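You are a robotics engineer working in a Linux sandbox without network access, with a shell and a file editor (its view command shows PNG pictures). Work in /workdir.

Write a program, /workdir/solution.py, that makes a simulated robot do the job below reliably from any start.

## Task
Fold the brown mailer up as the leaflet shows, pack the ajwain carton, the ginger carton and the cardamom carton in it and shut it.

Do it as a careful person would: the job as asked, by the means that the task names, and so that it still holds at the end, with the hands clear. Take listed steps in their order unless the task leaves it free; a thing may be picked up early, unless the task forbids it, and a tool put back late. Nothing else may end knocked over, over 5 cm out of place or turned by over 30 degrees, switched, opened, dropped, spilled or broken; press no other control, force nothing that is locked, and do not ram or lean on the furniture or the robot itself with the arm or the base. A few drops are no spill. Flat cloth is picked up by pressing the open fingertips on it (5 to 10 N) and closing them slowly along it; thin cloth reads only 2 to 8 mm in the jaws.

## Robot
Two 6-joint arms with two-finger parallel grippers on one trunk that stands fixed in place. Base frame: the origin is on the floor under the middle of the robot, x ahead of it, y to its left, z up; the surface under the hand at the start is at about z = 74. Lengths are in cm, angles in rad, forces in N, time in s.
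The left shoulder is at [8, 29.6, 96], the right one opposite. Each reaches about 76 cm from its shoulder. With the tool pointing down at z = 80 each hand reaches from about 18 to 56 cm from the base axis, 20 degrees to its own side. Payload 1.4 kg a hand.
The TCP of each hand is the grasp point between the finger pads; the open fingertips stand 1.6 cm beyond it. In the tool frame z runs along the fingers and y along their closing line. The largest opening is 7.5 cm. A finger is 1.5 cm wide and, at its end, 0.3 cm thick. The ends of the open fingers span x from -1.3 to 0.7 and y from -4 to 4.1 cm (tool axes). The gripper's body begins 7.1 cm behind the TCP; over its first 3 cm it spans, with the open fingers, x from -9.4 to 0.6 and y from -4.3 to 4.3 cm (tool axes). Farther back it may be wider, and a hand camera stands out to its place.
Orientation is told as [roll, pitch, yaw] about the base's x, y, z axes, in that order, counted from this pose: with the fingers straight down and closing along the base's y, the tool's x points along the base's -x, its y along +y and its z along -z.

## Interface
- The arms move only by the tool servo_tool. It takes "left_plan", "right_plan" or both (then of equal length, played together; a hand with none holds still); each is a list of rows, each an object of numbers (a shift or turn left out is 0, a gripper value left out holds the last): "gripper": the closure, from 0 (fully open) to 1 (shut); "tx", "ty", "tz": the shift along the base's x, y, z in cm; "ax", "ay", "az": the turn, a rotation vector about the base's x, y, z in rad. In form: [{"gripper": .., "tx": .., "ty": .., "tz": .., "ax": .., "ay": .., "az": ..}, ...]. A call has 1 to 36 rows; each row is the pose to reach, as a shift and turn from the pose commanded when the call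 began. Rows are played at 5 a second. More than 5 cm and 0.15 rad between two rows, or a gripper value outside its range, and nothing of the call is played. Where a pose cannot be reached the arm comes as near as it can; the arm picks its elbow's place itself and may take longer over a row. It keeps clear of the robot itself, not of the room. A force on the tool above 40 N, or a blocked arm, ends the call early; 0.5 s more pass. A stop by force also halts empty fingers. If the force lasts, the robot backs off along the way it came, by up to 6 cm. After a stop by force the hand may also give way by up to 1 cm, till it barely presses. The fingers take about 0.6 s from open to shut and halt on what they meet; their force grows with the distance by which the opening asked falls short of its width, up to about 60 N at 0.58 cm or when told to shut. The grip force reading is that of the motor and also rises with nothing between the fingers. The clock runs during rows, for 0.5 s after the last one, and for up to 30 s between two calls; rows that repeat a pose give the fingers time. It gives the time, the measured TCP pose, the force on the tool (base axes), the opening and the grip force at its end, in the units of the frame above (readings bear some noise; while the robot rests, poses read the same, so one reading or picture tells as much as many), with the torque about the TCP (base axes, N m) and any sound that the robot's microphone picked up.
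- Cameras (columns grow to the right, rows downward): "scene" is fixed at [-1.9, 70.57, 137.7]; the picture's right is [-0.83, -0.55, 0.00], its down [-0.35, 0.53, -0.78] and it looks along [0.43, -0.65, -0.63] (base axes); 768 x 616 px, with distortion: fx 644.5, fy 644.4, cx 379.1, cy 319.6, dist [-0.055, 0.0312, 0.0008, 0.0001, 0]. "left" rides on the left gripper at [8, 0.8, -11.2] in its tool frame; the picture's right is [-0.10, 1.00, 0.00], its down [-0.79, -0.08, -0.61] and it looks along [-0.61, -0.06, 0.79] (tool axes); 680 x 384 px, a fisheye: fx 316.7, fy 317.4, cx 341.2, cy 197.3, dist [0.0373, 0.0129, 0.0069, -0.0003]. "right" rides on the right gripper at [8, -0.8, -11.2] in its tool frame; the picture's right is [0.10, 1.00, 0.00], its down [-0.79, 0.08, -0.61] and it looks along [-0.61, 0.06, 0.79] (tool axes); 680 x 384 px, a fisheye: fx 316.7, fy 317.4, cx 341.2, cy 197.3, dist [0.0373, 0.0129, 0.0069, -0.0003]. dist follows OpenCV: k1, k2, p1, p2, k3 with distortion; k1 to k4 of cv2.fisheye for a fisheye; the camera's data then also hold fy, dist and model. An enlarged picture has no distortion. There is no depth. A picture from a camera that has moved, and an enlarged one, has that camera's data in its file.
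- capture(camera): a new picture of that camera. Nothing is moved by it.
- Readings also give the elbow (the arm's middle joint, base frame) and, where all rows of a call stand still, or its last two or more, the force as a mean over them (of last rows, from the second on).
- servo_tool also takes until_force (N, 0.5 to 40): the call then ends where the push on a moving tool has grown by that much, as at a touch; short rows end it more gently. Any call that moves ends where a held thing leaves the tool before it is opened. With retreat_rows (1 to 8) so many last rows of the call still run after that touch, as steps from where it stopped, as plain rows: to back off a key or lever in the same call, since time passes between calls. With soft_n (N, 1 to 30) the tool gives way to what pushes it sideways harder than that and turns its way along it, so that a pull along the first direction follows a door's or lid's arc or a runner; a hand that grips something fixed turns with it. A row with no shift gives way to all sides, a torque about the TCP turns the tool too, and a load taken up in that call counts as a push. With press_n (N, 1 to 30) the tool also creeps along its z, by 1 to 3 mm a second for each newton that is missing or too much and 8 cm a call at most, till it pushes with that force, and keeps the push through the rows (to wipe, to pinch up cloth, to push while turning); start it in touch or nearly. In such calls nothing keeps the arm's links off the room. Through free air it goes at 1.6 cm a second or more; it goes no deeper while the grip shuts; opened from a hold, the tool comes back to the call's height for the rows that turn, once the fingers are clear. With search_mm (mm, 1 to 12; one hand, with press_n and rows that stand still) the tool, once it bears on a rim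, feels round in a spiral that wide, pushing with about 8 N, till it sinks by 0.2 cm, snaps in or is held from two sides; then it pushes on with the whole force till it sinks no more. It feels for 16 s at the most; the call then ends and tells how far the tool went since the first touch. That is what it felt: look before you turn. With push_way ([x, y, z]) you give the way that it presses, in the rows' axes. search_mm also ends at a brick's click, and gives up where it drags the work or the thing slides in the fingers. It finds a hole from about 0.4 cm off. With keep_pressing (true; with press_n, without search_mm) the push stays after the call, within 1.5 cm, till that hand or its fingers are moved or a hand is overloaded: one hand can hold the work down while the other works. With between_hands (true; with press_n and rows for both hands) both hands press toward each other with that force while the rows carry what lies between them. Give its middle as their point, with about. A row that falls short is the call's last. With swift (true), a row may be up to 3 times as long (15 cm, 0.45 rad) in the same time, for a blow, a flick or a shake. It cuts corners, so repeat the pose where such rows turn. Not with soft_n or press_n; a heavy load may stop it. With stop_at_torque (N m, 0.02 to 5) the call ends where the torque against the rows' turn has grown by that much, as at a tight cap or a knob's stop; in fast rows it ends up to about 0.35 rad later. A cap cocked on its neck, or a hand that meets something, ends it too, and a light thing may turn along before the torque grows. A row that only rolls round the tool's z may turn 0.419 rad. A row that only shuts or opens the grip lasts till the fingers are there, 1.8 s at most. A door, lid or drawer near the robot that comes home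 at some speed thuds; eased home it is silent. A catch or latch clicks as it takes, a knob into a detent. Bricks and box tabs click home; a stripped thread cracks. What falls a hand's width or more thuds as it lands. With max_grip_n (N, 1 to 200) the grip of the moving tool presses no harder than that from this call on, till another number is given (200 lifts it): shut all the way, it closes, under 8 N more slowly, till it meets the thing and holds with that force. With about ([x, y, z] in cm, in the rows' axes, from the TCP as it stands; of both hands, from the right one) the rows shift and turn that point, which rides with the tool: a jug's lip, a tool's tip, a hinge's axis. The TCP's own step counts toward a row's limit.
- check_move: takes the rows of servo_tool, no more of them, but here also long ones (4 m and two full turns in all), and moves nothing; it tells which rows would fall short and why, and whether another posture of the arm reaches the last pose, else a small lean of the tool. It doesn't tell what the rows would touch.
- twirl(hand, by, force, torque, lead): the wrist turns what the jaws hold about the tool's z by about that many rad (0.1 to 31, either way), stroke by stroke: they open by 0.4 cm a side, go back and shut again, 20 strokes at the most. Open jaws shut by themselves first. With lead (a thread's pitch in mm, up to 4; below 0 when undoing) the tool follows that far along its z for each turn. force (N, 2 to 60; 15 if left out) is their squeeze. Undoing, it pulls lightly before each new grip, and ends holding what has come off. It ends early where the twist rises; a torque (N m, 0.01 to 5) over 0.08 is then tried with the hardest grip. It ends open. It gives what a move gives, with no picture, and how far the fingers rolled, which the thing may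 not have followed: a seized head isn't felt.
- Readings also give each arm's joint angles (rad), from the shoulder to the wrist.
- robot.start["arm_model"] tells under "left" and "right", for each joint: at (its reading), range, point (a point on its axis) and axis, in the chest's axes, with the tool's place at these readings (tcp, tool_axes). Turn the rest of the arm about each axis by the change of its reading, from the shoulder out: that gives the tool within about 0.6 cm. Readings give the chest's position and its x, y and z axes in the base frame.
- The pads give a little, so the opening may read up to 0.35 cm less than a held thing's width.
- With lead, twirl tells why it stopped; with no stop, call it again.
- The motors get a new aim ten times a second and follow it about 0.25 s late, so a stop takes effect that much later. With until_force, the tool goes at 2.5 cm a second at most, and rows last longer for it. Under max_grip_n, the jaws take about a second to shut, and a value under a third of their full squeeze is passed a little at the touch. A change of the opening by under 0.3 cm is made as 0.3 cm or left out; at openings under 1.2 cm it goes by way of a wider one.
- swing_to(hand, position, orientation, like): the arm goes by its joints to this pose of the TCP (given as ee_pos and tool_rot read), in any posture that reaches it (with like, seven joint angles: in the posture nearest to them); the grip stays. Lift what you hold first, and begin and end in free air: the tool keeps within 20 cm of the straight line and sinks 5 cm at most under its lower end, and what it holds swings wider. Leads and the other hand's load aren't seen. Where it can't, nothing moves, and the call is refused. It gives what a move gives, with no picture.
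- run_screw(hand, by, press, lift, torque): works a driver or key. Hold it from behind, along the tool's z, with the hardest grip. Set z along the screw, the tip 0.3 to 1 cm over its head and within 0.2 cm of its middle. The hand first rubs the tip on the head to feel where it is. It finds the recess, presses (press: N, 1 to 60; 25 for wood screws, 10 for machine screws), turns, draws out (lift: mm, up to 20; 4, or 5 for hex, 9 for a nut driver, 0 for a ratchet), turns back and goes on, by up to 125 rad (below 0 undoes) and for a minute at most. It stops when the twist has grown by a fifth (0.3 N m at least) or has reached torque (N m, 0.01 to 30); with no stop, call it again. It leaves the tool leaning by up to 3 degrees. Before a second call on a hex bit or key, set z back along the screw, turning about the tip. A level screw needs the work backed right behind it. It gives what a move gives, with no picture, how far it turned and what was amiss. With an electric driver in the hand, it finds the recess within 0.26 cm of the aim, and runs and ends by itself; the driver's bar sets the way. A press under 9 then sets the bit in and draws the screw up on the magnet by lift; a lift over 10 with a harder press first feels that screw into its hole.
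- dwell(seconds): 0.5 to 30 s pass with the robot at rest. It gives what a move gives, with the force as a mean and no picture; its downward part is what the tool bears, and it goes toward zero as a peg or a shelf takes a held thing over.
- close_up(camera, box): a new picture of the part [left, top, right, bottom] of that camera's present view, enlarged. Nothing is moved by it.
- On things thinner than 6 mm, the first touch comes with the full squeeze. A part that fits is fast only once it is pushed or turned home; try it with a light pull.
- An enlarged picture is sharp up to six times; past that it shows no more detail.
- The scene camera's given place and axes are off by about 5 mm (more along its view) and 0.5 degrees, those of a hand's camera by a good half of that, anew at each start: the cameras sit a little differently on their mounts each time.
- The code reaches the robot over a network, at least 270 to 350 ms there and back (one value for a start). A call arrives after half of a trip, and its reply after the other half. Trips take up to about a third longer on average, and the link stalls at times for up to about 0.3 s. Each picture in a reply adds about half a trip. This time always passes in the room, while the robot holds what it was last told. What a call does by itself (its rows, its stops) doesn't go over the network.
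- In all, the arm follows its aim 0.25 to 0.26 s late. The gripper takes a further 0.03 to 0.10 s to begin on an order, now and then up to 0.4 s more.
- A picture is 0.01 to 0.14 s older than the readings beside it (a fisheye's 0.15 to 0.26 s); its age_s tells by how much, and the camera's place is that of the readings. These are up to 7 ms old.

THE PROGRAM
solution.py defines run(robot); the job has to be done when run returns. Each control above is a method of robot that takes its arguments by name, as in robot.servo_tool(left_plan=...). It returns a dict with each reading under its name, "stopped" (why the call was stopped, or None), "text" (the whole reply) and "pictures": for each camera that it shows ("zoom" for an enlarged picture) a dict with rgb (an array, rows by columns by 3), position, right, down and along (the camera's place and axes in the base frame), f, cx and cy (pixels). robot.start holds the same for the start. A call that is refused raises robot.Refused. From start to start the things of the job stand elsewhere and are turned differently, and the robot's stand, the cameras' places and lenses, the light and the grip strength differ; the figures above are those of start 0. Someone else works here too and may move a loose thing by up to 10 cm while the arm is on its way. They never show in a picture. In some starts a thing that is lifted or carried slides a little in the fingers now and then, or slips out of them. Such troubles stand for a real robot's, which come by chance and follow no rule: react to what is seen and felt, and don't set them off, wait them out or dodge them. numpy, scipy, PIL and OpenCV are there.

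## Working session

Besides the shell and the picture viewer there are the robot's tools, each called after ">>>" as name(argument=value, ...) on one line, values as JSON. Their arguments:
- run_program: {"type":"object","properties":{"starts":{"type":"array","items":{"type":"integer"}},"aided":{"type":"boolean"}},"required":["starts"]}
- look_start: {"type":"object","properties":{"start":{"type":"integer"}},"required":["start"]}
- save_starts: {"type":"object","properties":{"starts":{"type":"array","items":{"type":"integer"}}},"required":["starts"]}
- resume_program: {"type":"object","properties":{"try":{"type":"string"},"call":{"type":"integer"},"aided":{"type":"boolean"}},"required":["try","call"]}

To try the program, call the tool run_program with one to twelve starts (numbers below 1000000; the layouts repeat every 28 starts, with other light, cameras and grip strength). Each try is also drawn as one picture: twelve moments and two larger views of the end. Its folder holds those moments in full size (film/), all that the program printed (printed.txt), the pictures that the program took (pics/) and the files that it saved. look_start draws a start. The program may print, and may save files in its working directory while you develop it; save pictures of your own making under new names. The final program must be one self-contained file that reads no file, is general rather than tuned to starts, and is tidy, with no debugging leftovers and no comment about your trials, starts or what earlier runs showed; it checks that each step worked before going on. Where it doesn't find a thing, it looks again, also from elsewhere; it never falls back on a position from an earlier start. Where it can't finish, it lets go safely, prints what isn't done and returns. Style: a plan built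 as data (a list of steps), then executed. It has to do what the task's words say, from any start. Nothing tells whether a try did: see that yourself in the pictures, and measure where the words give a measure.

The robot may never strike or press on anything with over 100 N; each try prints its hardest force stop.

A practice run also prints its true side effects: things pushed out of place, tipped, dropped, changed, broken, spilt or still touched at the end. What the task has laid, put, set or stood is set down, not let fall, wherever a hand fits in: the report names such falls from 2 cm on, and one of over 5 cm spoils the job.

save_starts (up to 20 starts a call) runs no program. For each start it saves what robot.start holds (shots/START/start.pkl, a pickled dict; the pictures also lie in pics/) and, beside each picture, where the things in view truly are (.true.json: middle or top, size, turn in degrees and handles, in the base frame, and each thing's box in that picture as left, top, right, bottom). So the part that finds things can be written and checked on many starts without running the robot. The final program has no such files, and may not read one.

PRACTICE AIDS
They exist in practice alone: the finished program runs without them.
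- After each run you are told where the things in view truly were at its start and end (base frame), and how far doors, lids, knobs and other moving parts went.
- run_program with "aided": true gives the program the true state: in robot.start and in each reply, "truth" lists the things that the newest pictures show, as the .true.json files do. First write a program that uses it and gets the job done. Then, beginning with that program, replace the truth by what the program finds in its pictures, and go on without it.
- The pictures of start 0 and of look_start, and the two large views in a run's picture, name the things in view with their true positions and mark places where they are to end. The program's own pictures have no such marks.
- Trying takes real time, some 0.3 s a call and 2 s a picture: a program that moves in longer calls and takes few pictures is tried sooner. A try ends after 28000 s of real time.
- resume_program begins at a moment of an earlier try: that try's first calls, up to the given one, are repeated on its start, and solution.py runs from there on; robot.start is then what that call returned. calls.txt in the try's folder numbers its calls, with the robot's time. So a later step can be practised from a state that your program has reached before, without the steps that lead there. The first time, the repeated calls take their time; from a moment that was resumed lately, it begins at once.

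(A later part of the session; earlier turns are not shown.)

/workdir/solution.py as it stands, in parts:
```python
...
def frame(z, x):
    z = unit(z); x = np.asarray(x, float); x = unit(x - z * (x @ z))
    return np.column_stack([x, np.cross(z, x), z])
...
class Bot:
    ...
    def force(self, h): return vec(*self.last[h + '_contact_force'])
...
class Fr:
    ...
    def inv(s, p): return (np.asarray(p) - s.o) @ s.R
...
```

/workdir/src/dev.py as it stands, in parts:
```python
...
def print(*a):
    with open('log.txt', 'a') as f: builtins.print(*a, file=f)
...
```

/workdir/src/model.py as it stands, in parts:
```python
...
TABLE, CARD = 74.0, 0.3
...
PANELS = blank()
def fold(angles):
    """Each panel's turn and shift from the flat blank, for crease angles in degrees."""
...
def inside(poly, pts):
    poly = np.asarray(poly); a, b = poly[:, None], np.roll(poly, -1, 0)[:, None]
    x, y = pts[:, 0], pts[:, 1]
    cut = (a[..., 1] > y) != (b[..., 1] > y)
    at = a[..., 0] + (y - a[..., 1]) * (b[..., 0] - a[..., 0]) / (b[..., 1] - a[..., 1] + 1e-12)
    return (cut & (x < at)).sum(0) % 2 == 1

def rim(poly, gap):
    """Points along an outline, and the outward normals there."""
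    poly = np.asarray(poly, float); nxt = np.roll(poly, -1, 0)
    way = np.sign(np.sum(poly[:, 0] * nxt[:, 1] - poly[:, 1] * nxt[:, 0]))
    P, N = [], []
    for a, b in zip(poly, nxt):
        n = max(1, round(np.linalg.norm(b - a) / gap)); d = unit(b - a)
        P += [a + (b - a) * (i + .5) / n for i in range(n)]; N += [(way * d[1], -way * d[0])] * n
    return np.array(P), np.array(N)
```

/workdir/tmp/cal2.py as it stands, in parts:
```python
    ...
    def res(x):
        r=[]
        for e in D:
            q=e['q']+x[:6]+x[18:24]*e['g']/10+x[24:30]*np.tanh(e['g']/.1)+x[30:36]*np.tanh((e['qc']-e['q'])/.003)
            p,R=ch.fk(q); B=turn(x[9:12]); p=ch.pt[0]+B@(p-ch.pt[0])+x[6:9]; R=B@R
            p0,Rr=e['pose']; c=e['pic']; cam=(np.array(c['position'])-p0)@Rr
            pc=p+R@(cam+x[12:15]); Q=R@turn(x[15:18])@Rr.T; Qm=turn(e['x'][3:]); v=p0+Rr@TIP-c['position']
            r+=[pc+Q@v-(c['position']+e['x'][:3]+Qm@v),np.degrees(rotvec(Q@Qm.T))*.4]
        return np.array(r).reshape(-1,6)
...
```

View /workdir/tmp/a.jpg

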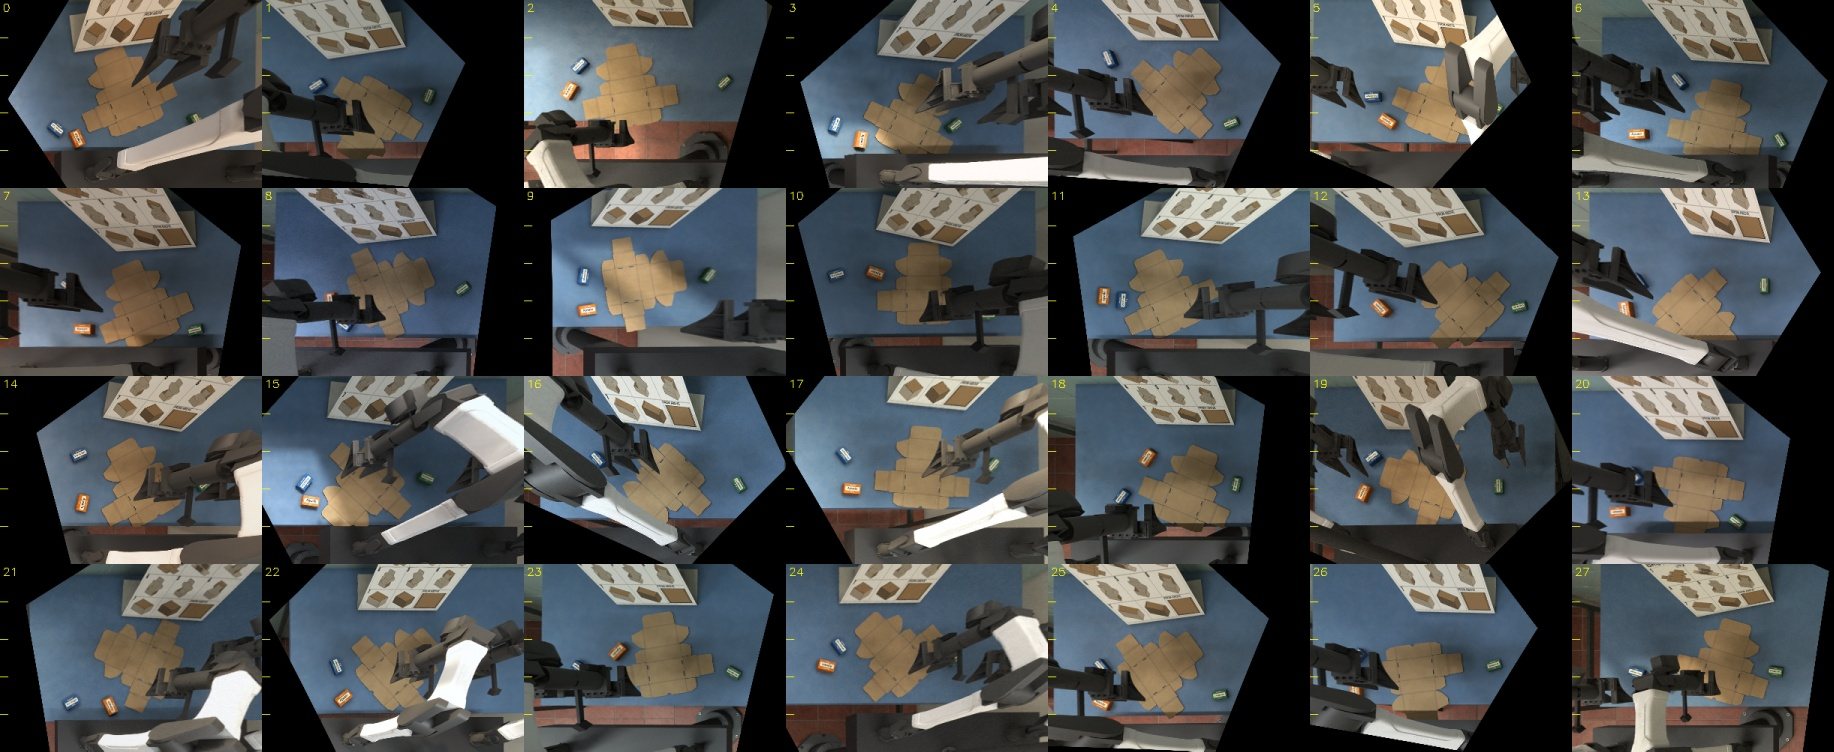

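```bash
cd /workdir && cat > src/base.py <<'E'
import copy

import cv2
import numpy as np
from scipy.optimize import least_squares
from scipy.spatial.transform import Rotation as Rot

# ---- Small geometry (cm, N; angles in degrees where a name ends in d or the plan gives them) ----
HANDS = ('left', 'right')
SIDE = {'left': 1, 'right': -1}
OTHER = {'left': 'right', 'right': 'left'}
UP = np.array([0, 0, 1.0])
DOWN = np.diag([-1.0, 1.0, -1.0])
norm = np.linalg.norm


class Trouble(Exception):
    """A step did not work."""


def vec(*a): return np.array(a, float)
def unit(v): return np.asarray(v, float) / norm(v)
def turn(v): return cv2.Rodrigues(np.asarray(v, float).reshape(3, 1))[0]
def spin(deg): return turn(UP * np.radians(deg))
def rotvec(R): return Rot.from_matrix(R).as_rotvec()
def sind(a): return np.sin(np.radians(a))
def cosd(a): return np.cos(np.radians(a))
def tand(a): return np.tan(np.radians(a))
def atand(y, x): return np.degrees(np.arctan2(y, x))
def wrap(a, period=360): return (a + period / 2) % period - period / 2


def tool(z, x):
    """The tool's axes: fingers along z, camera side toward x."""
    z = unit(z)
    x = unit(np.asarray(x, float) - z * (z @ x))
    return np.column_stack([x, np.cross(z, x), z])


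# ---- The arms ----
JOINTS = [0, 1, 3, 4, 5, 6]
STIFF = vec(80, 80, 80, 12, 11, 11) * 100        # N cm / rad
RUB = vec(3, 9, 7, 5, 5, 4) / 1000               # lag of each joint from friction, rad
SAG = vec(0, 3, -3, 0, 0, 0) / 1000
FLEX = 0.2                                       # give of the links, as a share of the motors' give
TIP = vec(-0.2, 0, 1.6)                          # end of the shut fingers in the tool frame
GAPE = 7.5


class Chain:
    def __init__(self, model, chest):
        self.zero = np.array(model['at'])[JOINTS]
        self.limits = np.array(model['range'])[JOINTS]
        self.points = np.array(model['point'])[JOINTS] + chest
        self.axes = np.array([unit(model['axis'][j]) for j in JOINTS])
        self.tcp = np.array(model['tcp']) + chest
        self.R = Rot.from_matrix(np.array(model['tool_axes']).T).as_matrix()

    def adjusted(self, x):
        """This arm with joint offsets x[:6], and its foot shifted by x[6:9] and turned by x[9:12]."""
        c, B, foot = copy.copy(self), turn(x[9:12]), self.points[0]
        c.zero, c.axes, c.R = self.zero - x[:6], self.axes @ B.T, B @ self.R
        c.points, c.tcp = ((p - foot) @ B.T + foot + x[6:9] for p in (self.points, self.tcp))
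        return c

    def links(self, q):
        R, t, points, axes = np.eye(3), np.zeros(3), [], []
        for p, a, d in zip(self.points, self.axes, q - self.zero):
            points.append(R @ p + t)
            axes.append(R @ a)
            Q = turn(a * d)
            R, t = R @ Q, t + R @ (p - Q @ p)
        return R @ self.tcp + t, R @ self.R, np.array(points), np.array(axes)

    def fk(self, q): return self.links(q)[:2]

    def jac(self, q, off=np.zeros(3)):
        p, R, points, axes = self.links(q)
        return p, R, np.vstack([np.cross(axes, p + R @ off - points).T, axes.T])

    def ik(self, p, R, q, rounds=40):
        weight = vec(1, 1, 1, 20, 20, 20)
        for _ in range(rounds):
            a, B, J = self.jac(q)
            e, J = np.r_[p - a, rotvec(R @ B.T)] * weight, J * weight[:, None]
            if e @ e < 1e-4: break
            dq = np.linalg.solve(J.T @ J + np.eye(6), J.T @ e)
            q = np.clip(q + dq * min(1, 0.4 / (np.abs(dq).max() + 1e-9)), *self.limits.T)
        return q, norm(e)


class Way:
    """A waypoint: the tool's point `off` is at p and bears on the work with f; the jaws are `gap` apart."""
    def __init__(self, p, R, gap=None, f=(0, 0, 0), off=TIP):
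        self.p, self.R, self.gap, self.f, self.off = vec(*p), R, gap, vec(*f), vec(*off)

    @property
    def tcp(self): return self.p - self.R @ self.off

    def but(self, shift=(0, 0, 0), **changes):
        w = copy.copy(self)
        w.__dict__.update(changes)
        w.p, w.f = w.p + shift, vec(*w.f)
        return w

    def toward(self, o, t):
        p = self.tcp + self.R @ o.off
        return Way(p + (o.p - p) * t, turn(rotvec(o.R @ self.R.T) * t) @ self.R,
                   self.gap + (o.gap - self.gap) * t, self.f + (o.f - self.f) * t, o.off)


class Arm:
    """One arm: `told` is the kinematics that the robot reads and takes, `true` the calibrated one."""
    def __init__(self, name, start):
        self.name, self.side = name, SIDE[name]
        self.told = self.true = Chain(start['arm_model'][name], vec(*start['chest position']))
        self.mount = np.zeros(6)
        self.read(start)
        self.rebase(self.width)

    def read(self, reply):
        get = lambda key: reply[f'{self.name}_{key}']
        self.reading = vec(*get('ee_pos')), Rot.from_euler('xyz', get('tool_rot')).as_matrix() @ DOWN
        self.q = self.told.ik(*self.reading, np.array(get('joint angles'))[JOINTS])[0]
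        self.width = get('width')

    def rebase(self, gap):
        """Takes the measured pose as the commanded one."""
        self.sent, self.goal, self.loaded, self.lag = self.reading, self.q, self.q, np.zeros(6)
        p, R = self.true.fk(self.q)
        self.aim = Way(p + R @ TIP, R, gap)

    def pose(self): return self.true.fk(self.q - FLEX * (self.loaded - self.q))

    def tip(self):
        p, R = self.pose()
        return p + R @ self.aim.off

    def push(self):
        """The force of the tool on the work, from the give of the joints."""
        J, w = self.true.jac(self.q, self.aim.off)[2][:3], 1 / (STIFF * RUB)
        return np.linalg.lstsq(J.T * w[:, None], STIFF * (self.loaded - self.q) * w, rcond=None)[0]

    def reaches(self, w, margin=0.05):
        seed = vec(np.arctan2(w.p[1] - 30 * self.side, w.p[0] - 6), 0.5, 1.4, 1.0, 1.57, 0)
        seed[4] = self.told.limits[4].mean()
        q, miss = self.true.ik(w.tcp, w.R, np.clip(seed, *self.true.limits.T), 60)
        return miss < 0.05 and np.abs(q - self.true.limits.T).min() > margin

    def rows(self, ways):
        """For each waypoint the joints' aim: led by their give under the load, and by their friction."""
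        goal, before, lag, out = self.goal, self.q, self.lag, []
        for w in ways:
            goal, miss = self.true.ik(w.tcp, w.R, goal)
            if miss > 1.0: raise Trouble(f'the {self.name} hand cannot reach {np.round(w.p)}')
            give = self.true.jac(goal, w.off)[2][:3].T @ w.f / STIFF
            lag = np.clip(lag + 2 * (goal + FLEX * give - before), -RUB, RUB)
            before, loaded = goal + FLEX * give, goal + (1 + FLEX) * give
            out.append((self.told.fk(np.clip(loaded + lag + SAG, *self.told.limits.T)), w, goal, loaded, lag))
        return out


class Bot:
    def __init__(self, robot):
        self.robot, self.reply = robot, robot.start
        self.arm = {h: Arm(h, robot.start) for h in HANDS}

    def move(self, paths, step=4.0, hold=0, **options):
        """Plays waypoints, {hand: [Way, ...]}, of both hands in step with each other."""
        now, ways = {h: self.arm[h].aim for h in paths}, {h: [] for h in paths}
        for i in range(max(map(len, paths.values()))):
            nxt = {h: p[min(i, len(p) - 1)] for h, p in paths.items()}
            nxt = {h: w.but(gap=now[h].gap) if w.gap is None else w for h, w in nxt.items()}
            n = max(max(norm(w.tcp - now[h].tcp) / step + norm(w.f - now[h].f) / 4,
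                        norm(rotvec(w.R @ now[h].R.T)) / 0.12, 1) for h, w in nxt.items())
            n = int(np.ceil(n - 1e-6))
            for h in paths: ways[h] += [now[h].toward(nxt[h], (j + 1) / n) for j in range(n)]
            now = nxt
        rows = {h: self.arm[h].rows(w) for h, w in ways.items()}
        rows = {h: r + r[-1:] * hold for h, r in rows.items()}
        for i in range(0, max(map(len, rows.values())), 36):
            self.play({h: r[i:i + 36] for h, r in rows.items()}, options)

    def play(self, rows, options):
        plans = {}
        for h, part in rows.items():
            p0, R0 = self.arm[h].sent
            plans[h + '_plan'] = [
                dict(zip(('tx', 'ty', 'tz', 'ax', 'ay', 'az', 'gripper'),
                         map(float, (*(p - p0), *rotvec(R @ R0.T), np.clip(1 - w.gap / GAPE, 0, 1)))))
                for (p, R), w, *_ in part]
        try:
            self.reply = self.robot.servo_tool(**plans, **options)
        except self.robot.Refused as why:
            raise Trouble(f'a move was refused: {why}')
        for arm in self.arm.values(): arm.read(self.reply)
        for h, part in rows.items():
            arm = self.arm[h]
            arm.sent, arm.aim, arm.goal, arm.loaded, arm.lag = part[-1]
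        short = self.reply['stopped'] or [f'{k}: {v}' for k, v in self.reply.items() if 'out of reach' in k]
        if short:
            for h in rows: self.arm[h].rebase(self.arm[h].aim.gap)
            raise Trouble(f'a move ended early: {short}')

    def photo(self, camera):
        picture = self.robot.capture(camera=camera)['pictures'][camera]
        return View(picture, self.arm.get(camera))
E
cat > src/vision.py <<'E'


# ---- Seeing ----
class View:
    """A picture with its camera's pose: `at` is its place, the rows of `axes` are right, down and along."""
    def __init__(self, picture, arm=None):
        self.lens = {k: picture.get(k) for k in ('f', 'fy', 'cx', 'cy', 'dist', 'model')}
        self.rgb = np.asarray(picture['rgb'])
        self.at, self.axes = vec(*picture['position']), np.array([picture[k] for k in ('right', 'down', 'along')], float)
        if arm:
            p, R = arm.reading
            self.hand, self.q, self.seat = arm.name, arm.q, ((self.at - p) @ R, self.axes @ R)
            self.at, self.axes = self.placed(arm.pose(), arm.mount)

    def placed(self, pose, mount):
        p, R = pose
        return p + R @ (self.seat[0] + mount[:3]), self.seat[1] @ (R @ turn(mount[3:])).T

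    def moved(self, x):
        v = copy.copy(self)
        v.at, v.axes = self.at + x[:3], self.axes @ turn(x[3:]).T
        return v

    def pixel(self, P):
        x, y, z = np.moveaxis((P - self.at) @ self.axes.T, -1, 0)
        c = self.lens
        if c['model'] == 'fisheye':
            r = np.hypot(x, y) + 1e-9
            t = np.arctan2(r, z)
            g = t * np.polyval([*c['dist'][3::-1], 1], t * t) / r
        else:
            z = np.maximum(z, 0.8 * np.hypot(x, y) + 1e-9)
            g = np.polyval([c['dist'][1], c['dist'][0], 1], (x * x + y * y) / z ** 2) / z
        return np.stack([x * g * c['f'] + c['cx'], y * g * (c['fy'] or c['f']) + c['cy']], -1)

    def colour(self, pixels):
        xy = np.atleast_3d(pixels).astype('f4') if pixels.ndim == 3 else pixels[None].astype('f4')
        out = cv2.remap(self.rgb, xy[..., 0], xy[..., 1], cv2.INTER_LINEAR).astype('f4')
        return out.reshape(pixels.shape[:-1] + (3,))


def chroma(rgb):
    """Red over blue, and green over the two, in logarithms."""
    r, g, b = np.moveaxis(np.log(rgb + 4.0), -1, 0)
    return r - b, g - (r + b) / 2


def is_card(rgb):
    warm, green = chroma(rgb)
    return (warm > 0.27) & (warm < 1.0) & (green > -0.02) & (green < 0.2)


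def is_table(rgb):
    warm, green = chroma(rgb)
    return (warm < -0.12) & (warm > -0.75) & (np.abs(green) < 0.12)


CELL = 0.5
GRID = np.stack(np.meshgrid(np.arange(0, 105, CELL), np.arange(-72, 72, CELL), [TABLE], indexing='ij'), -1)[:, :, 0]


def spot_blank(views):
    """The best match of the flat blank's shape with the table as seen from above: a Box, and its score."""
    seen = 0
    for v in views:
        rgb = v.colour(v.pixel(GRID))
        seen = seen + (is_card(rgb) * 1.0 - is_table(rgb)).astype('f4')
    seen, best, half = np.clip(seen, -1, 1), (-np.inf, None), 72
    for yaw in range(0, 360, 4):
        shape = np.zeros((2 * half + 1,) * 2, 'u1')
        for *_, outline in PANELS.values():
            cv2.fillPoly(shape, [np.rint((np.array(outline) @ spin(yaw)[:2, :2].T)[:, ::-1] / CELL + half).astype('i4')], 1)
        kernel = 2.0 * shape - cv2.dilate(shape, np.ones((15, 15)))
        score = cv2.filter2D(seen, -1, kernel.astype('f4'), borderType=cv2.BORDER_CONSTANT)[:140] / np.abs(kernel).sum()
        i = np.unravel_index(score.argmax(), score.shape)
        if score[i] > best[0]: best = score[i], Box(*GRID[i][:2], wrap(yaw))
    return best[::-1]


class Outline:
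    """The edges of the mailer that a view shows: points on its panels, and their normals in the picture."""
    def __init__(self, view, box):
        T = box.panels()
        R, t = T[0][RIM.panel], T[1][RIM.panel]
        to_world = lambda local: np.einsum('nij,nj->ni', R, local) + t
        eye = np.einsum('nji,nj->ni', R, view.at - t) - RIM.point
        local = RIM.point + np.outer(((eye * RIM.normal).sum(1) > 0) != (eye[:, 2] > 0), UP * CARD)
        P = to_world(local)
        at = view.pixel(P)
        along = view.pixel(to_world(local + np.cross(UP, RIM.normal) * 0.1)) - at
        normal = along[:, ::-1] * (1, -1) / (norm(along, axis=1)[:, None] + 1e-9)
        middle = RIM.point + UP * CARD / 2 - RIM.normal * 0.15
        sign = np.sign(((at - view.pixel(to_world(middle))) * normal).sum(1))[:, None]
        out = np.cross(P - view.at, np.einsum('nij,nj->ni', R, np.cross(UP, RIM.normal)))
        out *= (np.sign((out * (P - to_world(middle))).sum(1)) / (norm(out, axis=1) + 1e-9))[:, None]
        gap = box.depth(view.at, P + out * 0.5) - norm(P - view.at, axis=1)
        shown = box.depth(view.at, P, RIM.panel) > norm(P - view.at, axis=1) - 0.1
        keep = shown & (gap > 2.0) & (at > 4).all(1) & (at < vec(*view.rgb.shape[1::-1]) - 5).all(1)
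        self.view, self.panel, self.local = view, RIM.panel[keep], local[keep]
        self.at, self.normal, self.free = at[keep], (normal * sign)[keep], np.isinf(gap[keep])

    def search(self, reach):
        """Looks along each normal for the step from card to table."""
        if not len(self.at):
            self.found, self.target = np.zeros(0, bool), self.at
            return
        t = np.arange(-reach - 3, reach + 3.01, 0.5)
        rgb = self.view.colour(self.at[:, None] + self.normal[:, None] * t[:, None])
        warm, t = rgb[..., 0] - rgb[..., 2], t[6:-6]
        step = np.maximum(warm[:, 5:-7] - warm[:, 7:-5], 0) * is_card(rgb[:, :-12]) * is_table(rgb[:, 12:])
        liked = step * np.exp(-(t / reach) ** 2) * self.free[:, None]
        step = step * (np.abs(t - t[liked.argmax(1), None]) <= 1.5) + 1e-9
        self.found = liked.max(1) > 2
        self.target = self.at + self.normal * ((step @ t) / step.sum(1))[:, None]

    def misses(self, T, shift):
        i = self.found
        P = np.einsum('nij,nj->ni', T[0][self.panel[i]], self.local[i]) + T[1][self.panel[i]]
        return ((self.view_0.moved(shift).pixel(P) - self.target[i]) * self.normal[i]).sum(1)


def fit(views, box, loose, play=(0.15, 0.005), reaches=(12, 8, 5, 3)):
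    """Fits the box's values named in loose, {name: how far it may be off}, to the edges in the views.
    Each camera may give by play (cm, rad). Returns the box, the cameras' shifts, the edges and the solution."""
    names, n = list(loose), len(loose)
    scale = np.r_[list(loose.values()), np.tile(np.repeat(play, 3), len(views))]
    x = np.zeros(len(scale))
    split = lambda x: (box.changed(dict(zip(names, x[:n] * scale[:n]))), (x * scale)[n:].reshape(-1, 6))
    for reach in reaches:
        now, shifts = split(x)
        edges = [Outline(v.moved(s), now) for v, s in zip(views, shifts)]
        for e, v in zip(edges, views):
            e.view_0 = v
            e.search(reach)

        def misses(x):
            now, shifts = split(x)
            T = now.panels()
            m = np.concatenate([e.misses(T, s) for e, s in zip(edges, shifts)])
            soft = 0.3 + reach / 6
            return np.r_[np.sign(m) * np.sqrt(np.log1p((m / soft) ** 2)), x]
        solution = least_squares(misses, x, max_nfev=8, diff_step=None)
        x = solution.x
    return *split(x), edges, solution
E
cat >> src/model.py <<'E'


NAMES = list(PANELS)


class RIM:
    """Points along the outlines of all panels."""
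    parts = [rim(outline, 0.7) for *_, outline in PANELS.values()]
    panel = np.concatenate([[i] * len(p) for i, (p, _) in enumerate(parts)])
    point, normal = (np.pad(np.vstack(a), ((0, 0), (0, 1))) for a in zip(*parts))


class Box(dict):
    """The mailer's state: x, y and yaw of its base, and each crease's angle."""
    def __init__(self, x=0, y=0, yaw=0):
        super().__init__(dict.fromkeys(NAMES[1:], 0.0), x=x, y=y, yaw=yaw)

    def changed(self, by):
        box = copy.copy(self)
        for k, d in by.items(): box[k] += d
        return box

    @property
    def origin(self): return vec(self['x'], self['y'], TABLE)

    def panels(self):
        R = spin(self['yaw'])
        turns, shifts = map(np.array, zip(*fold(self).values()))
        return R @ turns, shifts @ R.T + self.origin

    def point(self, name, u, v, w=CARD / 2):
        R, t = (a[NAMES.index(name)] for a in self.panels())
        return R @ vec(u, v, w) + t

    def depth(self, eye, P, but=None):
        """How far each ray from the eye through P goes till it meets a panel."""
        rays = (P - eye) / norm(P - eye, axis=1)[:, None]
        out = np.full(len(P), np.inf)
        for i, (R, t) in enumerate(zip(*self.panels())):
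            e, d = (eye - t) @ R, rays @ R
            far = (CARD / 2 - e[2]) / (d[:, 2] + 1e-12)
            hit = (far > 0) & inside(PANELS[NAMES[i]][3], e[:2] + d[:, :2] * far[:, None])
            out = np.where(hit & (but != i), np.minimum(out, far), out)
        return out
E
cat > tmp/t1.py <<'E'
import pickle,json,glob,time
for f in('base','model','vision'): exec(open(f'src/{f}.py').read())
np.set_printoptions(precision=2,suppress=True,linewidth=170)
def things(s):
    T={}
    for f in glob.glob(f'shots/{s}/pics/*.true.json'):
        for t in json.load(open(f))['things']: T[t['name']]=t
    return T
if __name__=='__main__':
  for s in range(28):
    st=pickle.load(open(f'shots/{s}/start.pkl','rb')); m=things(s)['brown mailer']; t0=time.time()
    V=[View(st['pictures'][k]) for k in('scene','left','right')]; o=f'{s}'
    for vs in(V[:1],V[1:2],V[2:],V):
        b,sc=spot_blank(vs); o+=f" | {b['x']-m['centre'][0]:5.1f} {b['y']-m['centre'][1]:5.1f} {wrap(b['yaw']-m['yaw']):4.0f} {sc:.2f}"
    b,sh,E,sol=fit(V[:1],b,dict(x=3,y=3,yaw=6),reaches=(24,12,6,3)); o+=f" | fit {b['x']-m['centre'][0]:5.1f} {b['y']-m['centre'][1]:5.1f} {wrap(b['yaw']-m['yaw']):4.0f} {E[0].found.sum()}"
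    print(o,round(time.time()-t0,1))
  print(st['arm_model']['left']['range'])
E
python3 tmp/t1.py
```

```text
0 |   0.3  -0.1    0 0.86 |   3.8   0.9    8 0.78 |   2.3  -2.6    0 0.70 |   1.3  -0.1    0 0.82 | fit  -1.0   0.7    0 224 1.5
1 |  -0.3  -0.3    1 0.72 |  -0.3  -0.8    1 0.66 |   0.2  -3.3   -3 0.66 |  -0.3  -0.8    1 0.83 | fit  -0.3  -0.5    0 177 1.4
2 |   0.8   1.5    0 0.84 |   0.8   0.5    0 0.65 |   0.3  -1.5    0 0.60 |   0.8   1.0    0 0.85 | fit   0.5   0.5    0 204 1.3
3 |   0.5   0.5    0 0.73 |  -0.5  -1.0   -4 0.71 |   1.0  -1.0    0 0.72 |   0.0  -0.5    0 0.82 | fit   0.5  -1.2   -0 191 1.4
4 |   1.3   1.0    1 0.89 |  -0.7  -1.0    5 0.71 |  -2.2  -2.0    1 0.65 |  -0.2  -0.5    1 0.84 | fit   1.0   0.5   -0 247 1.5
5 |  -0.6  -0.2   -1 0.57 |   1.9  -0.7    3 0.68 |  -0.6  -0.2   -1 0.66 |  -0.1  -0.2   -1 0.81 | fit   0.4   0.4   -1 162 1.5
6 |  -0.5   1.3   -1 0.80 |   1.0  -1.7    3 0.69 |   2.5   4.3   -5 0.69 |   0.0   1.3   -1 0.77 | fit  -0.1   1.2    1 205 1.5
7 |   0.0   0.3    1 0.91 |  -1.0   1.8    1 0.71 |   0.5  -0.2    1 0.72 |   0.0   0.3    1 0.91 | fit  -0.7   0.1    0 250 1.5
8 |   0.1  -0.1   -1 0.79 |   1.1  -1.1   -5 0.77 |  -0.9  -0.1   -1 0.68 |   0.1  -0.6   -1 0.87 | fit   1.4   0.1   -1 230 1.4
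9 |   1.4  -0.4   -2 0.88 |   0.4  -1.9    2 0.72 |  -0.1   0.6   -2 0.64 |   0.9  -0.4   -2 0.85 | fit   0.8  -0.9   -0 239 1.5
10 |   0.8   0.4    2 0.73 |   0.8  -2.1   -2 0.69 |  -1.2  -1.6    2 0.73 |   0.3  -1.1   -2 0.80 | fit   0.5   0.2    1 205 1.4
11 |   0.1  -1.9    1 0.82 |  -1.9   1.1   -7 0.73 |  -0.4   1.6   -3 0.75 |  -0.4   0.1   -3 0.85 | fit   0.0  -0.8   -1 235 1.5
12 |  -1.0   1.1    1 0.83 |  -1.5  -1.9   -3 0.76 |   1.5   1.6    5 0.64 |  -1.0   1.1    1 0.79 | fit  -1.1   0.3    0 199 1.4
13 |   0.8   0.5   -2 0.68 |   0.3   0.0   -2 0.58 |   1.8   5.0    2 0.63 |   0.3   1.0   -2 0.69 | fit  -0.4   0.4    0 159 1.5
14 |   0.5   0.1    1 0.70 |   2.0   0.1    1 0.76 |  -0.5  -0.9    1 0.69 |   1.0  -0.4    1 0.87 | fit   0.3   0.9    0 205 1.4
15 |   0.6   0.1    0 0.72 |  -0.4   0.1    0 0.69 |   0.1   3.6    4 0.71 |   0.1   0.6    0 0.81 | fit  -0.3   0.6   -0 192 1.4
16 |  -0.5   1.3    2 0.69 |  -1.0  -1.2    2 0.71 |  -1.5  -1.7   -2 0.64 |  -1.0  -0.7    2 0.81 | fit  -0.2   0.9    1 184 1.4
17 |   0.0   0.1   -1 0.78 |   0.5  -1.4   -1 0.68 |  -0.5  -0.9    3 0.71 |   0.0  -0.9   -1 0.86 | fit   0.2   0.2    0 213 1.4
18 |  -0.2  -2.0    0 0.83 |  -2.2   2.5    0 0.65 |  -0.7   0.0    0 0.80 |  -0.7   0.0    0 0.83 | fit   0.1  -0.8    0 225 1.4
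19 |  -1.3  -1.1    1 0.62 |   1.2  -1.1   -3 0.68 |   0.7   2.4   -7 0.52 |   1.2  -0.6    1 0.79 | fit  -0.2   0.3    0 152 1.4
20 |   0.4  -0.2    0 0.82 |  -1.6  -1.2    0 0.73 |   1.9   1.3    0 0.68 |  -0.1  -0.2    0 0.82 | fit  -0.0   0.7   -0 219 1.3
21 |   1.8  -1.4    0 0.84 |  -1.7   2.6    8 0.60 |   0.8   0.6    0 0.71 |   0.8   0.1    0 0.84 | fit   1.6   0.1    0 235 1.4
22 |   0.8   0.1   -2 0.67 |  -0.7  -0.9   -2 0.78 |   0.3   1.6    2 0.74 |   0.3   0.1   -2 0.86 | fit   0.8   0.1   -0 199 1.3
23 |  -0.2   0.6    1 0.89 |  -1.2  -2.9   -3 0.67 |   1.3  -0.9   -3 0.81 |   0.3  -1.4    1 0.88 | fit  -0.6  -0.2    0 239 1.4
24 |   1.5  -0.7    0 0.85 |  -0.5  -0.2   -4 0.76 |  -0.5   0.3    0 0.66 |   0.5  -0.2    0 0.91 | fit   1.1   0.7    0 227 1.3
25 |  -0.8  -0.7    1 0.85 |   0.2  -2.2    1 0.71 |   1.2   3.3    1 0.67 |  -0.3  -0.7    1 0.83 | fit   0.0   0.5    1 231 1.4
26 |   0.4  -0.6   -1 0.74 |  -2.1   1.9   -1 0.65 |  -0.6   0.9   -1 0.68 |  -0.6   0.9   -1 0.79 | fit   0.1   0.5   -0 163 1.3
27 |  -0.8   0.6   -1 0.79 |  -0.8   1.1   -1 0.70 |   0.7   0.6    3 0.79 |  -0.8   0.6   -1 0.90 | fit  -0.1   1.3    1 217 1.4
[[-2.58309, 3.01942], [-1.53589, 2.05949], [0.0, 0.0], [0.03491, 3.05433], [-1.53589, 1.53589], [0.03491, 3.10669], [-2.05949, 2.05949]]<string>:22: RuntimeWarning: invalid value encountered in divide
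```

```bash
cd /workdir && sed -i 's/        n = max(1, round(np.linalg.norm(b - a) \/ gap)); d = unit(b - a)/        if norm(b - a) < 1e-6: continue\n        n, d = max(1, round(norm(b - a) \/ gap)), unit(b - a)/' src/model.py && cat > src/job.py <<'E'


# ---- The job ----
class Frame:
    """Axes to work in; they may be a mirror image, so that one motion serves both sides."""
    def __init__(self, origin, *axes):
        self.origin, self.A = origin, np.column_stack(axes)

    def p(self, *a): return self.origin + self.A @ vec(*a)
    def d(self, *a): return self.A @ vec(*a)
    def of(self, p): return (p - self.origin) @ self.A
    def tool(self, z, x): return tool(self.d(*z), self.d(*x))

    def way(self, p, R, gap=None, f=(0, 0, 0), off=TIP): return Way(self.p(*p), R, gap, self.d(*f), off)


def crease(box, name, toward=(-1, 0, 0)):
    """The frame of a crease: out along the unfolded panel, along the crease, and the way the panel folds."""
    parent, at, way, _ = PANELS[name]
    R = box.panels()[0][NAMES.index(parent)]
    out = R @ vec(*way, 0)
    along = np.cross(R[:, 2], out)
    return Frame(box.point(parent, *at), out, along * np.sign(along @ toward), R[:, 2])


def stance(hand, inward=0, forward=0, yaw=0):
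    """Fingers down, then pointing inward and forward by these angles; yaw swings the camera to the hand's own side."""
    s = SIDE[hand]
    return tool((tand(forward), -s * tand(inward), -1), (-cosd(yaw), s * sind(yaw), 0))


def pad(R, side, gap, x=0.0):
    """The end of the pad that lies toward side, in the tool frame."""
    return TIP + (x, np.sign(R[:, 1] @ side) * gap / 2, 0)


# Tool poses for the survey: ahead of and beside the blank, height, and the stance.
SURVEY = [(-4, 24, 22, 0, 0, 0), (-4, 14, 20, 10, 0, 70), (4, 20, 13, 0, -10, 100), (0, 0, 12, 25, -8, 85),
          (6, 16, 10, 35, 0, 25), (-7, 14, 9, 50, 20, 10), (-6, 3, 14, 0, 15, 0), (-2, 8, 16, 15, 20, -30)]


class Job:
    def __init__(self, robot):
        self.bot = Bot(robot)
        self.arm = self.bot.arm
        self.box = None

    # -- moving about --
    def go(self, hand, *ways, **options): self.bot.move({hand: list(ways)}, **options)

    def rest(self, hand): return Way((34, 36 * SIDE[hand], TABLE + 22), stance(hand, yaw=30), GAPE)

    def park(self, *hands): self.bot.move({h: [self.rest(h)] for h in hands})

    def settle(self, hand, way, within=0.15, rounds=3):
        """Brings the tool to the waypoint, making up for what the readings say it falls short."""
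        arm, extra = self.arm[hand], np.zeros(3)
        for _ in range(rounds):
            miss = way.p - arm.tip()
            if norm(miss) < within: break
            extra += 0.8 * miss
            self.go(hand, way.but(extra), hold=1)

    # -- finding the blank, and each arm's true kinematics --
    def survey(self):
        start = self.bot.robot.start['pictures']
        first = [View(start['scene'])] + [View(start[h], self.arm[h]) for h in HANDS]
        box, score = spot_blank(first)
        if score < 0.5: raise Trouble('the blank is not in view')
        box = fit(first[:1], box, dict(x=3, y=3, yaw=6), reaches=(24, 12, 6, 3))[0]
        middle, views = box.point('base', 0, 4), []
        for hand in HANDS:
            s, arm = SIDE[hand], self.arm[hand]
            self.park(*HANDS)
            for ahead, beside, height, *angles in SURVEY:
                p = np.clip(middle[0] + ahead, 32, 48), s * np.clip(s * middle[1] + beside, -2, 32), TABLE + height
                way = Way(p, stance(hand, *angles), GAPE)
                if arm.reaches(way):
                    self.go(hand, way, hold=1)
                    views.append(self.bot.photo(hand))
        self.park(*HANDS)
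        self.box = self.calibrate(views, box)
        self.views = views

    def calibrate(self, views, box):
        seen = []
        for v in views:
            _, (shift,), (edges,), solution = fit([v], box, {}, play=(2.0, 0.08), reaches=(40, 30, 20, 12, 8, 4, 3))
            scale = np.repeat((2.0, 0.08), 3)
            spread = np.linalg.inv(solution.jac.T @ solution.jac) * np.outer(scale, scale) + np.diag(np.repeat((0.08, 0.003), 3) ** 2)
            share = edges.found.sum() / max(1, len(edges.found))
            log('view', v.hand, edges.found.sum(), round(share, 2), np.round(shift[:3], 1), np.round(np.degrees(shift[3:]), 1))
            if edges.found.sum() > 60: seen.append((v, v.moved(shift), np.linalg.cholesky(np.linalg.inv(spread)).T))
        prior = np.r_[.02, .02, .02, .06, .03, .04, 1.2, .5, .3, .006, .015, .005, .3, .3, .3, .005, .005, .005]
        scale = np.r_[1.0, 1.0, 0.8, prior, prior]

        def misses(y):
            x = y * scale
            Q, out = spin(x[2]), []
            part = dict(zip(HANDS, x[3:].reshape(2, -1)))
            chain = {h: self.arm[h].told.adjusted(part[h]) for h in HANDS}
            for v, fitted, weight in seen:
                at, axes = v.placed(chain[v.hand].fk(v.q), part[v.hand][12:])
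                at = Q.T @ (at - box.origin - (*x[:2], 0)) + box.origin
                m = weight @ np.r_[at - fitted.at, rotvec((axes @ Q).T @ fitted.axes)]
                out.append(m / (1 + (m @ m) / 30) ** 0.25)
            return np.r_[np.concatenate(out), y]
        solution = least_squares(misses, np.zeros(len(scale)), max_nfev=30)
        x = solution.x * scale
        log('calib', np.round(norm(solution.fun[:-len(scale)].reshape(-1, 6), axis=1), 1))
        for h, part in zip(HANDS, x[3:].reshape(2, -1)):
            arm = self.arm[h]
            arm.true, arm.mount = arm.told.adjusted(part), part[12:]
            p, R = arm.true.fk(arm.goal)
            arm.aim = Way(p + R @ TIP, R, arm.aim.gap)
            log(h, np.round(np.degrees(part[:6]), 1), np.round(part[6:9], 1), np.round(part[12:15], 2))
        return box.changed(dict(x=x[0], y=x[1], yaw=x[2]))

    # -- sliding the flat blank --
    def slide(self, x, y, yaw):
        """Two fingertips press on the blank and take its middle toward this place, and turn it toward this yaw."""
        start = self.box.point('base', 0, 3, CARD)
        by = np.clip(wrap(yaw - self.box['yaw']), -75, 75)
        end = vec(x, y, TABLE + CARD) + spin(yaw) @ vec(0, 3, 0)
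        paths = {}
        for h in HANDS:
            R = stance(h, 18, 0, 55)
            P = np.array([start + (end - start) * t + spin(by * (t - 0.5)) @ vec(0, 10 * SIDE[h], 0) for t in np.linspace(0, 1, 9)])
            heading = np.gradient(P, axis=0)
            drag = 2.5 * heading / (norm(heading, axis=1)[:, None] + 0.05) - 7 * UP
            paths[h] = [Way(p, R, 0, f) for p, f in zip(P, drag)]
        self.bot.move({h: [p[0].but(UP * z, f=(0, 0, 0)) for z in (12, 2)] for h, p in paths.items()})
        self.bot.move({h: [p[0].but(f=(0, 0, 0)), p[0].but(f=-7 * UP)] + p for h, p in paths.items()}, step=1.2, hold=1)
        self.bot.move({h: [p[-1].but(UP * z, f=(0, 0, 0), p=self.arm[h].tip()) for z in (1, 12)] for h, p in paths.items()})
        self.box = self.box.changed(dict(yaw=by))
        self.box = self.box.changed(dict(zip('xy', (end - self.box.point('base', 0, 3))[:2])))

    def place(self, x, y, yaw):
        for _ in range(5):
            if norm(self.box.origin[:2] - (x, y)) < 2 and abs(wrap(self.box['yaw'] - yaw)) < 5: return
            self.slide(x, y, yaw)
            self.look()
        raise Trouble('the blank does not slide to its place')

    # -- folding --
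    def hold(self, hand, p, R, via=()):
        """Shut fingers press the base down at p."""
        way = Way(p, R, 0)
        self.go(hand, *via, way.but(UP * 13), way.but(UP * 2))
        self.go(hand, way, way.but(f=-24 * UP), step=1.0)

    def unhold(self, hand, height=13):
        aim = self.arm[hand].aim
        self.go(hand, aim.but(f=(0, 0, 0)), aim.but(UP * 1.5, f=(0, 0, 0)), aim.but(UP * height, f=(0, 0, 0)))

    def brace(self, hand, force):
        """The holding hand's waypoint that also meets this push of the other hand."""
        aim = self.arm[hand].aim
        return aim.but(f=(*(-0.5 * force[:2]), aim.f[2]))

    def pry(self, hand, F, length, along, push, lift, angle):
        """A pad's corner pushes on the flat panel's edge and takes it up by friction."""
        arm, R = self.arm[hand], F.tool((-tand(10), -tand(8), -1), (-sind(20), cosd(20), 0))
        off = pad(R, F.d(1, 0, 0), GAPE, 0.7)
        way = lambda r, z, f=(0, 0, 0): F.way((r, along, z), R, GAPE, f, off)
        self.go(hand, way(length + 1.5, 10), way(length + 1.3, 2))
        self.go(hand, way(length + 1.3, 0), way(length + 1.3, -0.15, (0, 0, -3)), step=1.0)
        z = F.of(arm.tip())[2]
        self.go(hand, way(length - 0.6, z, (-3, 0, -3)), step=0.5)
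        r, _, z = F.of(arm.tip())
        log('edge', round(r - length, 2), round(z + 0.15, 2))
        path = [way(r, z, (-push, 0, -2))]
        for a in np.arange(3, angle + 1, 3):
            side = lift * min(1, a / 16) + 0.5
            path.append(way(r - length * (1 - cosd(a)), z + length * sind(a),
                            (-push * cosd(a) - side * sind(a), 0, side * cosd(a) - push * sind(a))))
        for part in np.array_split(np.array(path), 4):
            self.bot.move({hand: list(part), OTHER[hand]: [self.brace(OTHER[hand], w.f) for w in part]}, step=0.8)
            trace(self, 'pry')
        loose = path[-1].but(p=arm.tip(), f=(0, 0, 0))
        self.bot.move({hand: [loose, loose.but(F.d(4 * cosd(angle - 20), 0, 1 + 2 * sind(angle - 20)))],
                       OTHER[hand]: [self.brace(OTHER[hand], np.zeros(3))]}, step=1.5)

    def swing(self, hand, F, radius, along, start, end, R, force, gap=0, off=TIP):
        """A fingertip behind the panel takes it round its crease, from one angle to another."""
        arm = self.arm[hand]

        def way(a, load=force):
            behind = 0.45
            return F.way((radius * cosd(a) + behind * sind(a), along, radius * sind(a) - behind * cosd(a)), R(a), gap,
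                         (-load * sind(a), 0, load * cosd(a)), off)

        def reached():
            x, _, z = F.of(arm.tip())
            return atand(z, x) + atand(0.45, radius)
        angles = np.linspace(start, end - 4, 2 + int(abs(end - start) / 8))
        path = [way(a, force * min(1, (a - start) / 25)) for a in angles]
        for part in np.array_split(np.array(path), 3):
            self.bot.move({hand: list(part), OTHER[hand]: [self.brace(OTHER[hand], w.f) for w in part]}, step=1.2)
            trace(self, f'swing {reached():.0f}')
        load = force
        for _ in range(4):
            short = end - reached()
            if short < 1: break
            load += 0.5 * np.radians(short - 4 * (load == force)) * radius + 1e-3
            self.go(hand, way(end, load), step=0.6)
            trace(self, f'swing {reached():.0f}')
        back = way(end - 28, 0).but(R=R(end))
        self.bot.move({hand: [back], OTHER[hand]: [self.brace(OTHER[hand], np.zeros(3))]}, step=1.5)
        trace(self, 'let')

    def hands(self):
        """The hand on the front wall's side, and the hand on the lid's."""
        return HANDS if cosd(self.box['yaw']) < 0 else HANDS[::-1]

    def lay_across(self):
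        self.place(41, 4, -160) if abs(wrap(self.box['yaw'] + 160)) < abs(wrap(self.box['yaw'] + 20)) else self.place(41, -4, -20)

    def front_pry(self):
        hand, holder = self.hands()
        F = crease(self.box, 'front')
        self.hold(holder, F.p(-7.5, 3, CARD / 2), F.tool((tand(25), 0, -1), (0, 1, 0)))
        self.pry(hand, F, 7.25, 3, 9, 4, 42)

    def front_swing(self):
        hand, holder = self.hands()
        F = crease(self.box, 'front')
        R = F.tool((-1, -0.2, -0.9), (0, 1, 0))
        self.go(hand, F.way((11, 3, 4), R, 0), F.way((9, 3, 0.9), R), F.way((5.6, 3, 0.9), R))
        self.swing(hand, F, 5.5, 3, 12, 100, lambda a: R, 4)
        self.go(hand, F.way((10, 3, 14), R))
        self.unhold(holder)
        self.look()

    def back_pry(self):
        holder, hand = self.hands()
        F = crease(self.box, 'back')
        self.park(hand)
        self.hold(holder, F.p(-5, 0, CARD / 2), F.tool((tand(17), 0, -1), (0, 1, 0)))
        self.pry(hand, F, 24.85, 0, 3.5, 1, 42)

    def back_swing(self):
        holder, hand = self.hands()
        F = crease(self.box, 'back')
        self.go(hand, F.way((28, 0, 8), F.tool((-1, -0.2, -0.8), (0, 1, 0)), 0))
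E
cat > src/plan.py <<'E'


PLAN = [('survey',), ('lay_across',), ('front_pry',), ('front_swing',), ('back_pry',), ('back_swing',)]
E
cat > src/dev.py <<'E'


import builtins, pickle, base64, zlib, traceback, time
np.set_printoptions(precision=2, suppress=True, linewidth=200)
SHORT={'front wall':('F','front'),'back wall':('B','back'),'lid':('Lid','lid'),'tuck flap':('Tk','tuck')}
for _s in HANDS:
    for _n,_k,_m in (('front ear','fe','front ear'),('back ear','be','back ear'),('outer wall','o','outer'),('wall top','t','top'),('inner wall','i','inner'),('lid wing','w','wing')): SHORT[f'{_s} {_n}']=(_s[0]+_k,f'{_s} {_m}')
def log(*a):
    with open('log.txt', 'a') as f: builtins.print(*a, file=f)
class Proxy:
    def __init__(s, r, st): s.r, s.st, s.start, s.Refused = r, st, r.start, r.Refused; s.see(r.start)
    def see(s, rep):
        for t in rep.get('truth', []): s.st['T'][t['name']] = t
        if 'time' in rep: s.st['t'] = rep['time']
        for k in rep:
            if 'sound' in k or 'hear' in k or 'micro' in k: log('   SOUND', k, rep[k])
    def __getattr__(s, n):
        def call(**k):
            s.st['n'] += 1; rep = getattr(s.r, n)(**k); s.see(rep); return rep
        return call
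ST = dict(n=0, T={}, ang={}, fix=None, t=0, pos=None)
def true_box(job):
    T = ST['T']; m = T.get('brown mailer')
    if not m: return None
    b = Box(*m['centre'][:2], m['yaw'])
    for n, (_, k) in SHORT.items(): b[k] = T.get('brown mailer ' + n, {}).get('now', 0)
    if ST['fix'] is None: ST['fix'] = (b.origin, job.box.origin, job.box['yaw'] - b['yaw'])
    o0, o1, dy = ST['fix']; b['x'], b['y'], _ = o1 + spin(dy) @ (b.origin - o0); b['yaw'] += dy
    return b
def trace(job, tag=''):
    o = f'  {tag}'; f = lambda a, n=1: ','.join(f'{x:.{n}f}' for x in a).replace('-0.0', '0')
    b = true_box(job) if job.box else None
    if b:
        R = spin(job.box['yaw']); d = (b.origin - job.box.origin) @ R; dy = wrap(b['yaw'] - job.box['yaw']); m = ST['T']['brown mailer']
        pos = f" M{f(d[:2])} y{dy:.0f}" + (f" tilt{m['tilt']}" if m['tilt'] else '')
        if pos != ST['pos']: o += pos; ST['pos'] = pos
        for s, k in SHORT.values():
            if abs(b[k] - ST['ang'].get(s, 0)) > .9: o += f' {s}={b[k]:.0f}'; ST['ang'][s] = b[k]
    if job.box:
        R = spin(job.box['yaw'])
        for h, a in job.arm.items():
            key = tuple(np.round(a.tip() * 2))
            if key == ST.get(h): continue
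            ST[h] = key; o += f" |{h[0]} {f((a.tip()-job.box.origin)@R)} e{f((a.tip()-a.aim.p)@R)} P{f(a.push()@R,0)}"
            if abs(a.width - a.aim.gap) > .15: o += f' w{a.width}'
    log(o)
def cheat(job, *a, **k):
    job.box = true_box(job); log('  look', {k: round(float(job.box[k]), 1) for k in ('x', 'y', 'yaw')})
if not hasattr(Job, 'look'): Job.look = cheat
def snap(job, P=None, rad=18):
    v = View(ST['scene']); P = job.box.origin + UP * 7 if P is None else P; u = v.pixel(P); s = rad * v.lens['f'] / norm(P - v.at)
    job.bot.robot.close_up(camera='scene', box=[int(x) for x in (max(0, u[0] - s), max(0, u[1] - s * .8), min(768, u[0] + s), min(616, u[1] + s * .8))])
def run(robot):
    first = 0
    if STATE:
        job, st, first = pickle.loads(zlib.decompress(base64.b64decode(STATE)))
        ST.update(st); j = Job.__new__(Job); j.__dict__ = job['job']; job_bot = Bot.__new__(Bot); job_bot.reply = job['reply']
        job_bot.arm = j.arm = {h: revive(a) for h, a in job['arm'].items()}; job_bot.robot = Proxy(robot, ST); j.bot = job_bot
        j.__dict__.update({k: revive(v) for k, v in j.__dict__.items() if k not in ('bot', 'arm')}); job = j
    else:
        ST['scene'] = dict(robot.start['pictures']['scene'], rgb=np.zeros((2, 2, 3), 'u1')); job = Job(Proxy(robot, ST))
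    for i, (name, *args) in enumerate(PLAN):
        if i < first: continue
        if i >= STOP: break
        state = dict(job={k: freeze(v) for k, v in job.__dict__.items() if k not in ('bot', 'arm', 'views')}, reply={k: v for k, v in job.bot.reply.items() if k != 'pictures'}, arm={h: freeze(a) for h, a in job.arm.items()})
        pickle.dump((state, ST, i), open(f'ck{i}.pkl', 'wb'))
        log(f"[{i}] {name} {args or ''} call {ST['n']} t={ST['t']:.0f}")
        try: getattr(job, name)(*args)
        except Exception as e:
            log('FAIL', repr(e) if isinstance(e, Trouble) else traceback.format_exc()[-900:]); trace(job, 'fail'); snap(job); return
        trace(job, 'end')
    snap(job)
def freeze(o):
    if type(o).__name__ == 'Box': return ('@', 'Box', dict(o))
    if type(o).__name__ in ('Arm', 'Chain', 'Way', 'Frame'): return ('@', type(o).__name__, {k: freeze(v) for k, v in o.__dict__.items()})
    if type(o) is dict: return {k: freeze(v) for k, v in o.items()}
    return o
def revive(o):
    if type(o) is tuple and len(o) == 3 and type(o[0]) is str and o[0] == '@':
        c = globals()[o[1]]
        if c is Box: b = Box(); b.update(o[2]); return b
        x = c.__new__(c); x.__dict__ = {k: revive(v) for k, v in o[2].items()}; return x
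    if type(o) is dict: return {k: revive(v) for k, v in o.items()}
    return o
E
cat > mk.py <<'E'
#!/usr/bin/env python3
"""mk.py [stop] | mk.py run step [stop] : builds the development solution.py"""
import sys,glob,base64,zlib,pickle,py_compile,os
os.chdir('/workdir'); a=sys.argv[1:]; state=None; stop=999
if len(a)>=2:
    d=sorted(glob.glob('runs/*'))[-1] if a[0]=='-' else glob.glob(f'runs/*{a[0]}*')[-1] if '_' in a[0] else glob.glob(f'runs/{int(a[0]):03d}_*')[0]
    raw=open(f'{d}/ck{a[1]}.pkl','rb').read(); state=base64.b64encode(zlib.compress(raw)).decode()
    print('resume',os.path.basename(d),'call',pickle.loads(raw)[1]['n']); a=a[2:]
if a: stop=int(a[0])
src=''.join(open(f'src/{f}.py').read() for f in('base','model','vision','job','plan','dev'))
open('solution.py','w').write(src+f'STATE={state!r}\nSTOP={stop}\n'); py_compile.compile('solution.py',doraise=True)
E
chmod +x mk.py; ./mk.py
```

```text
(no output)
```

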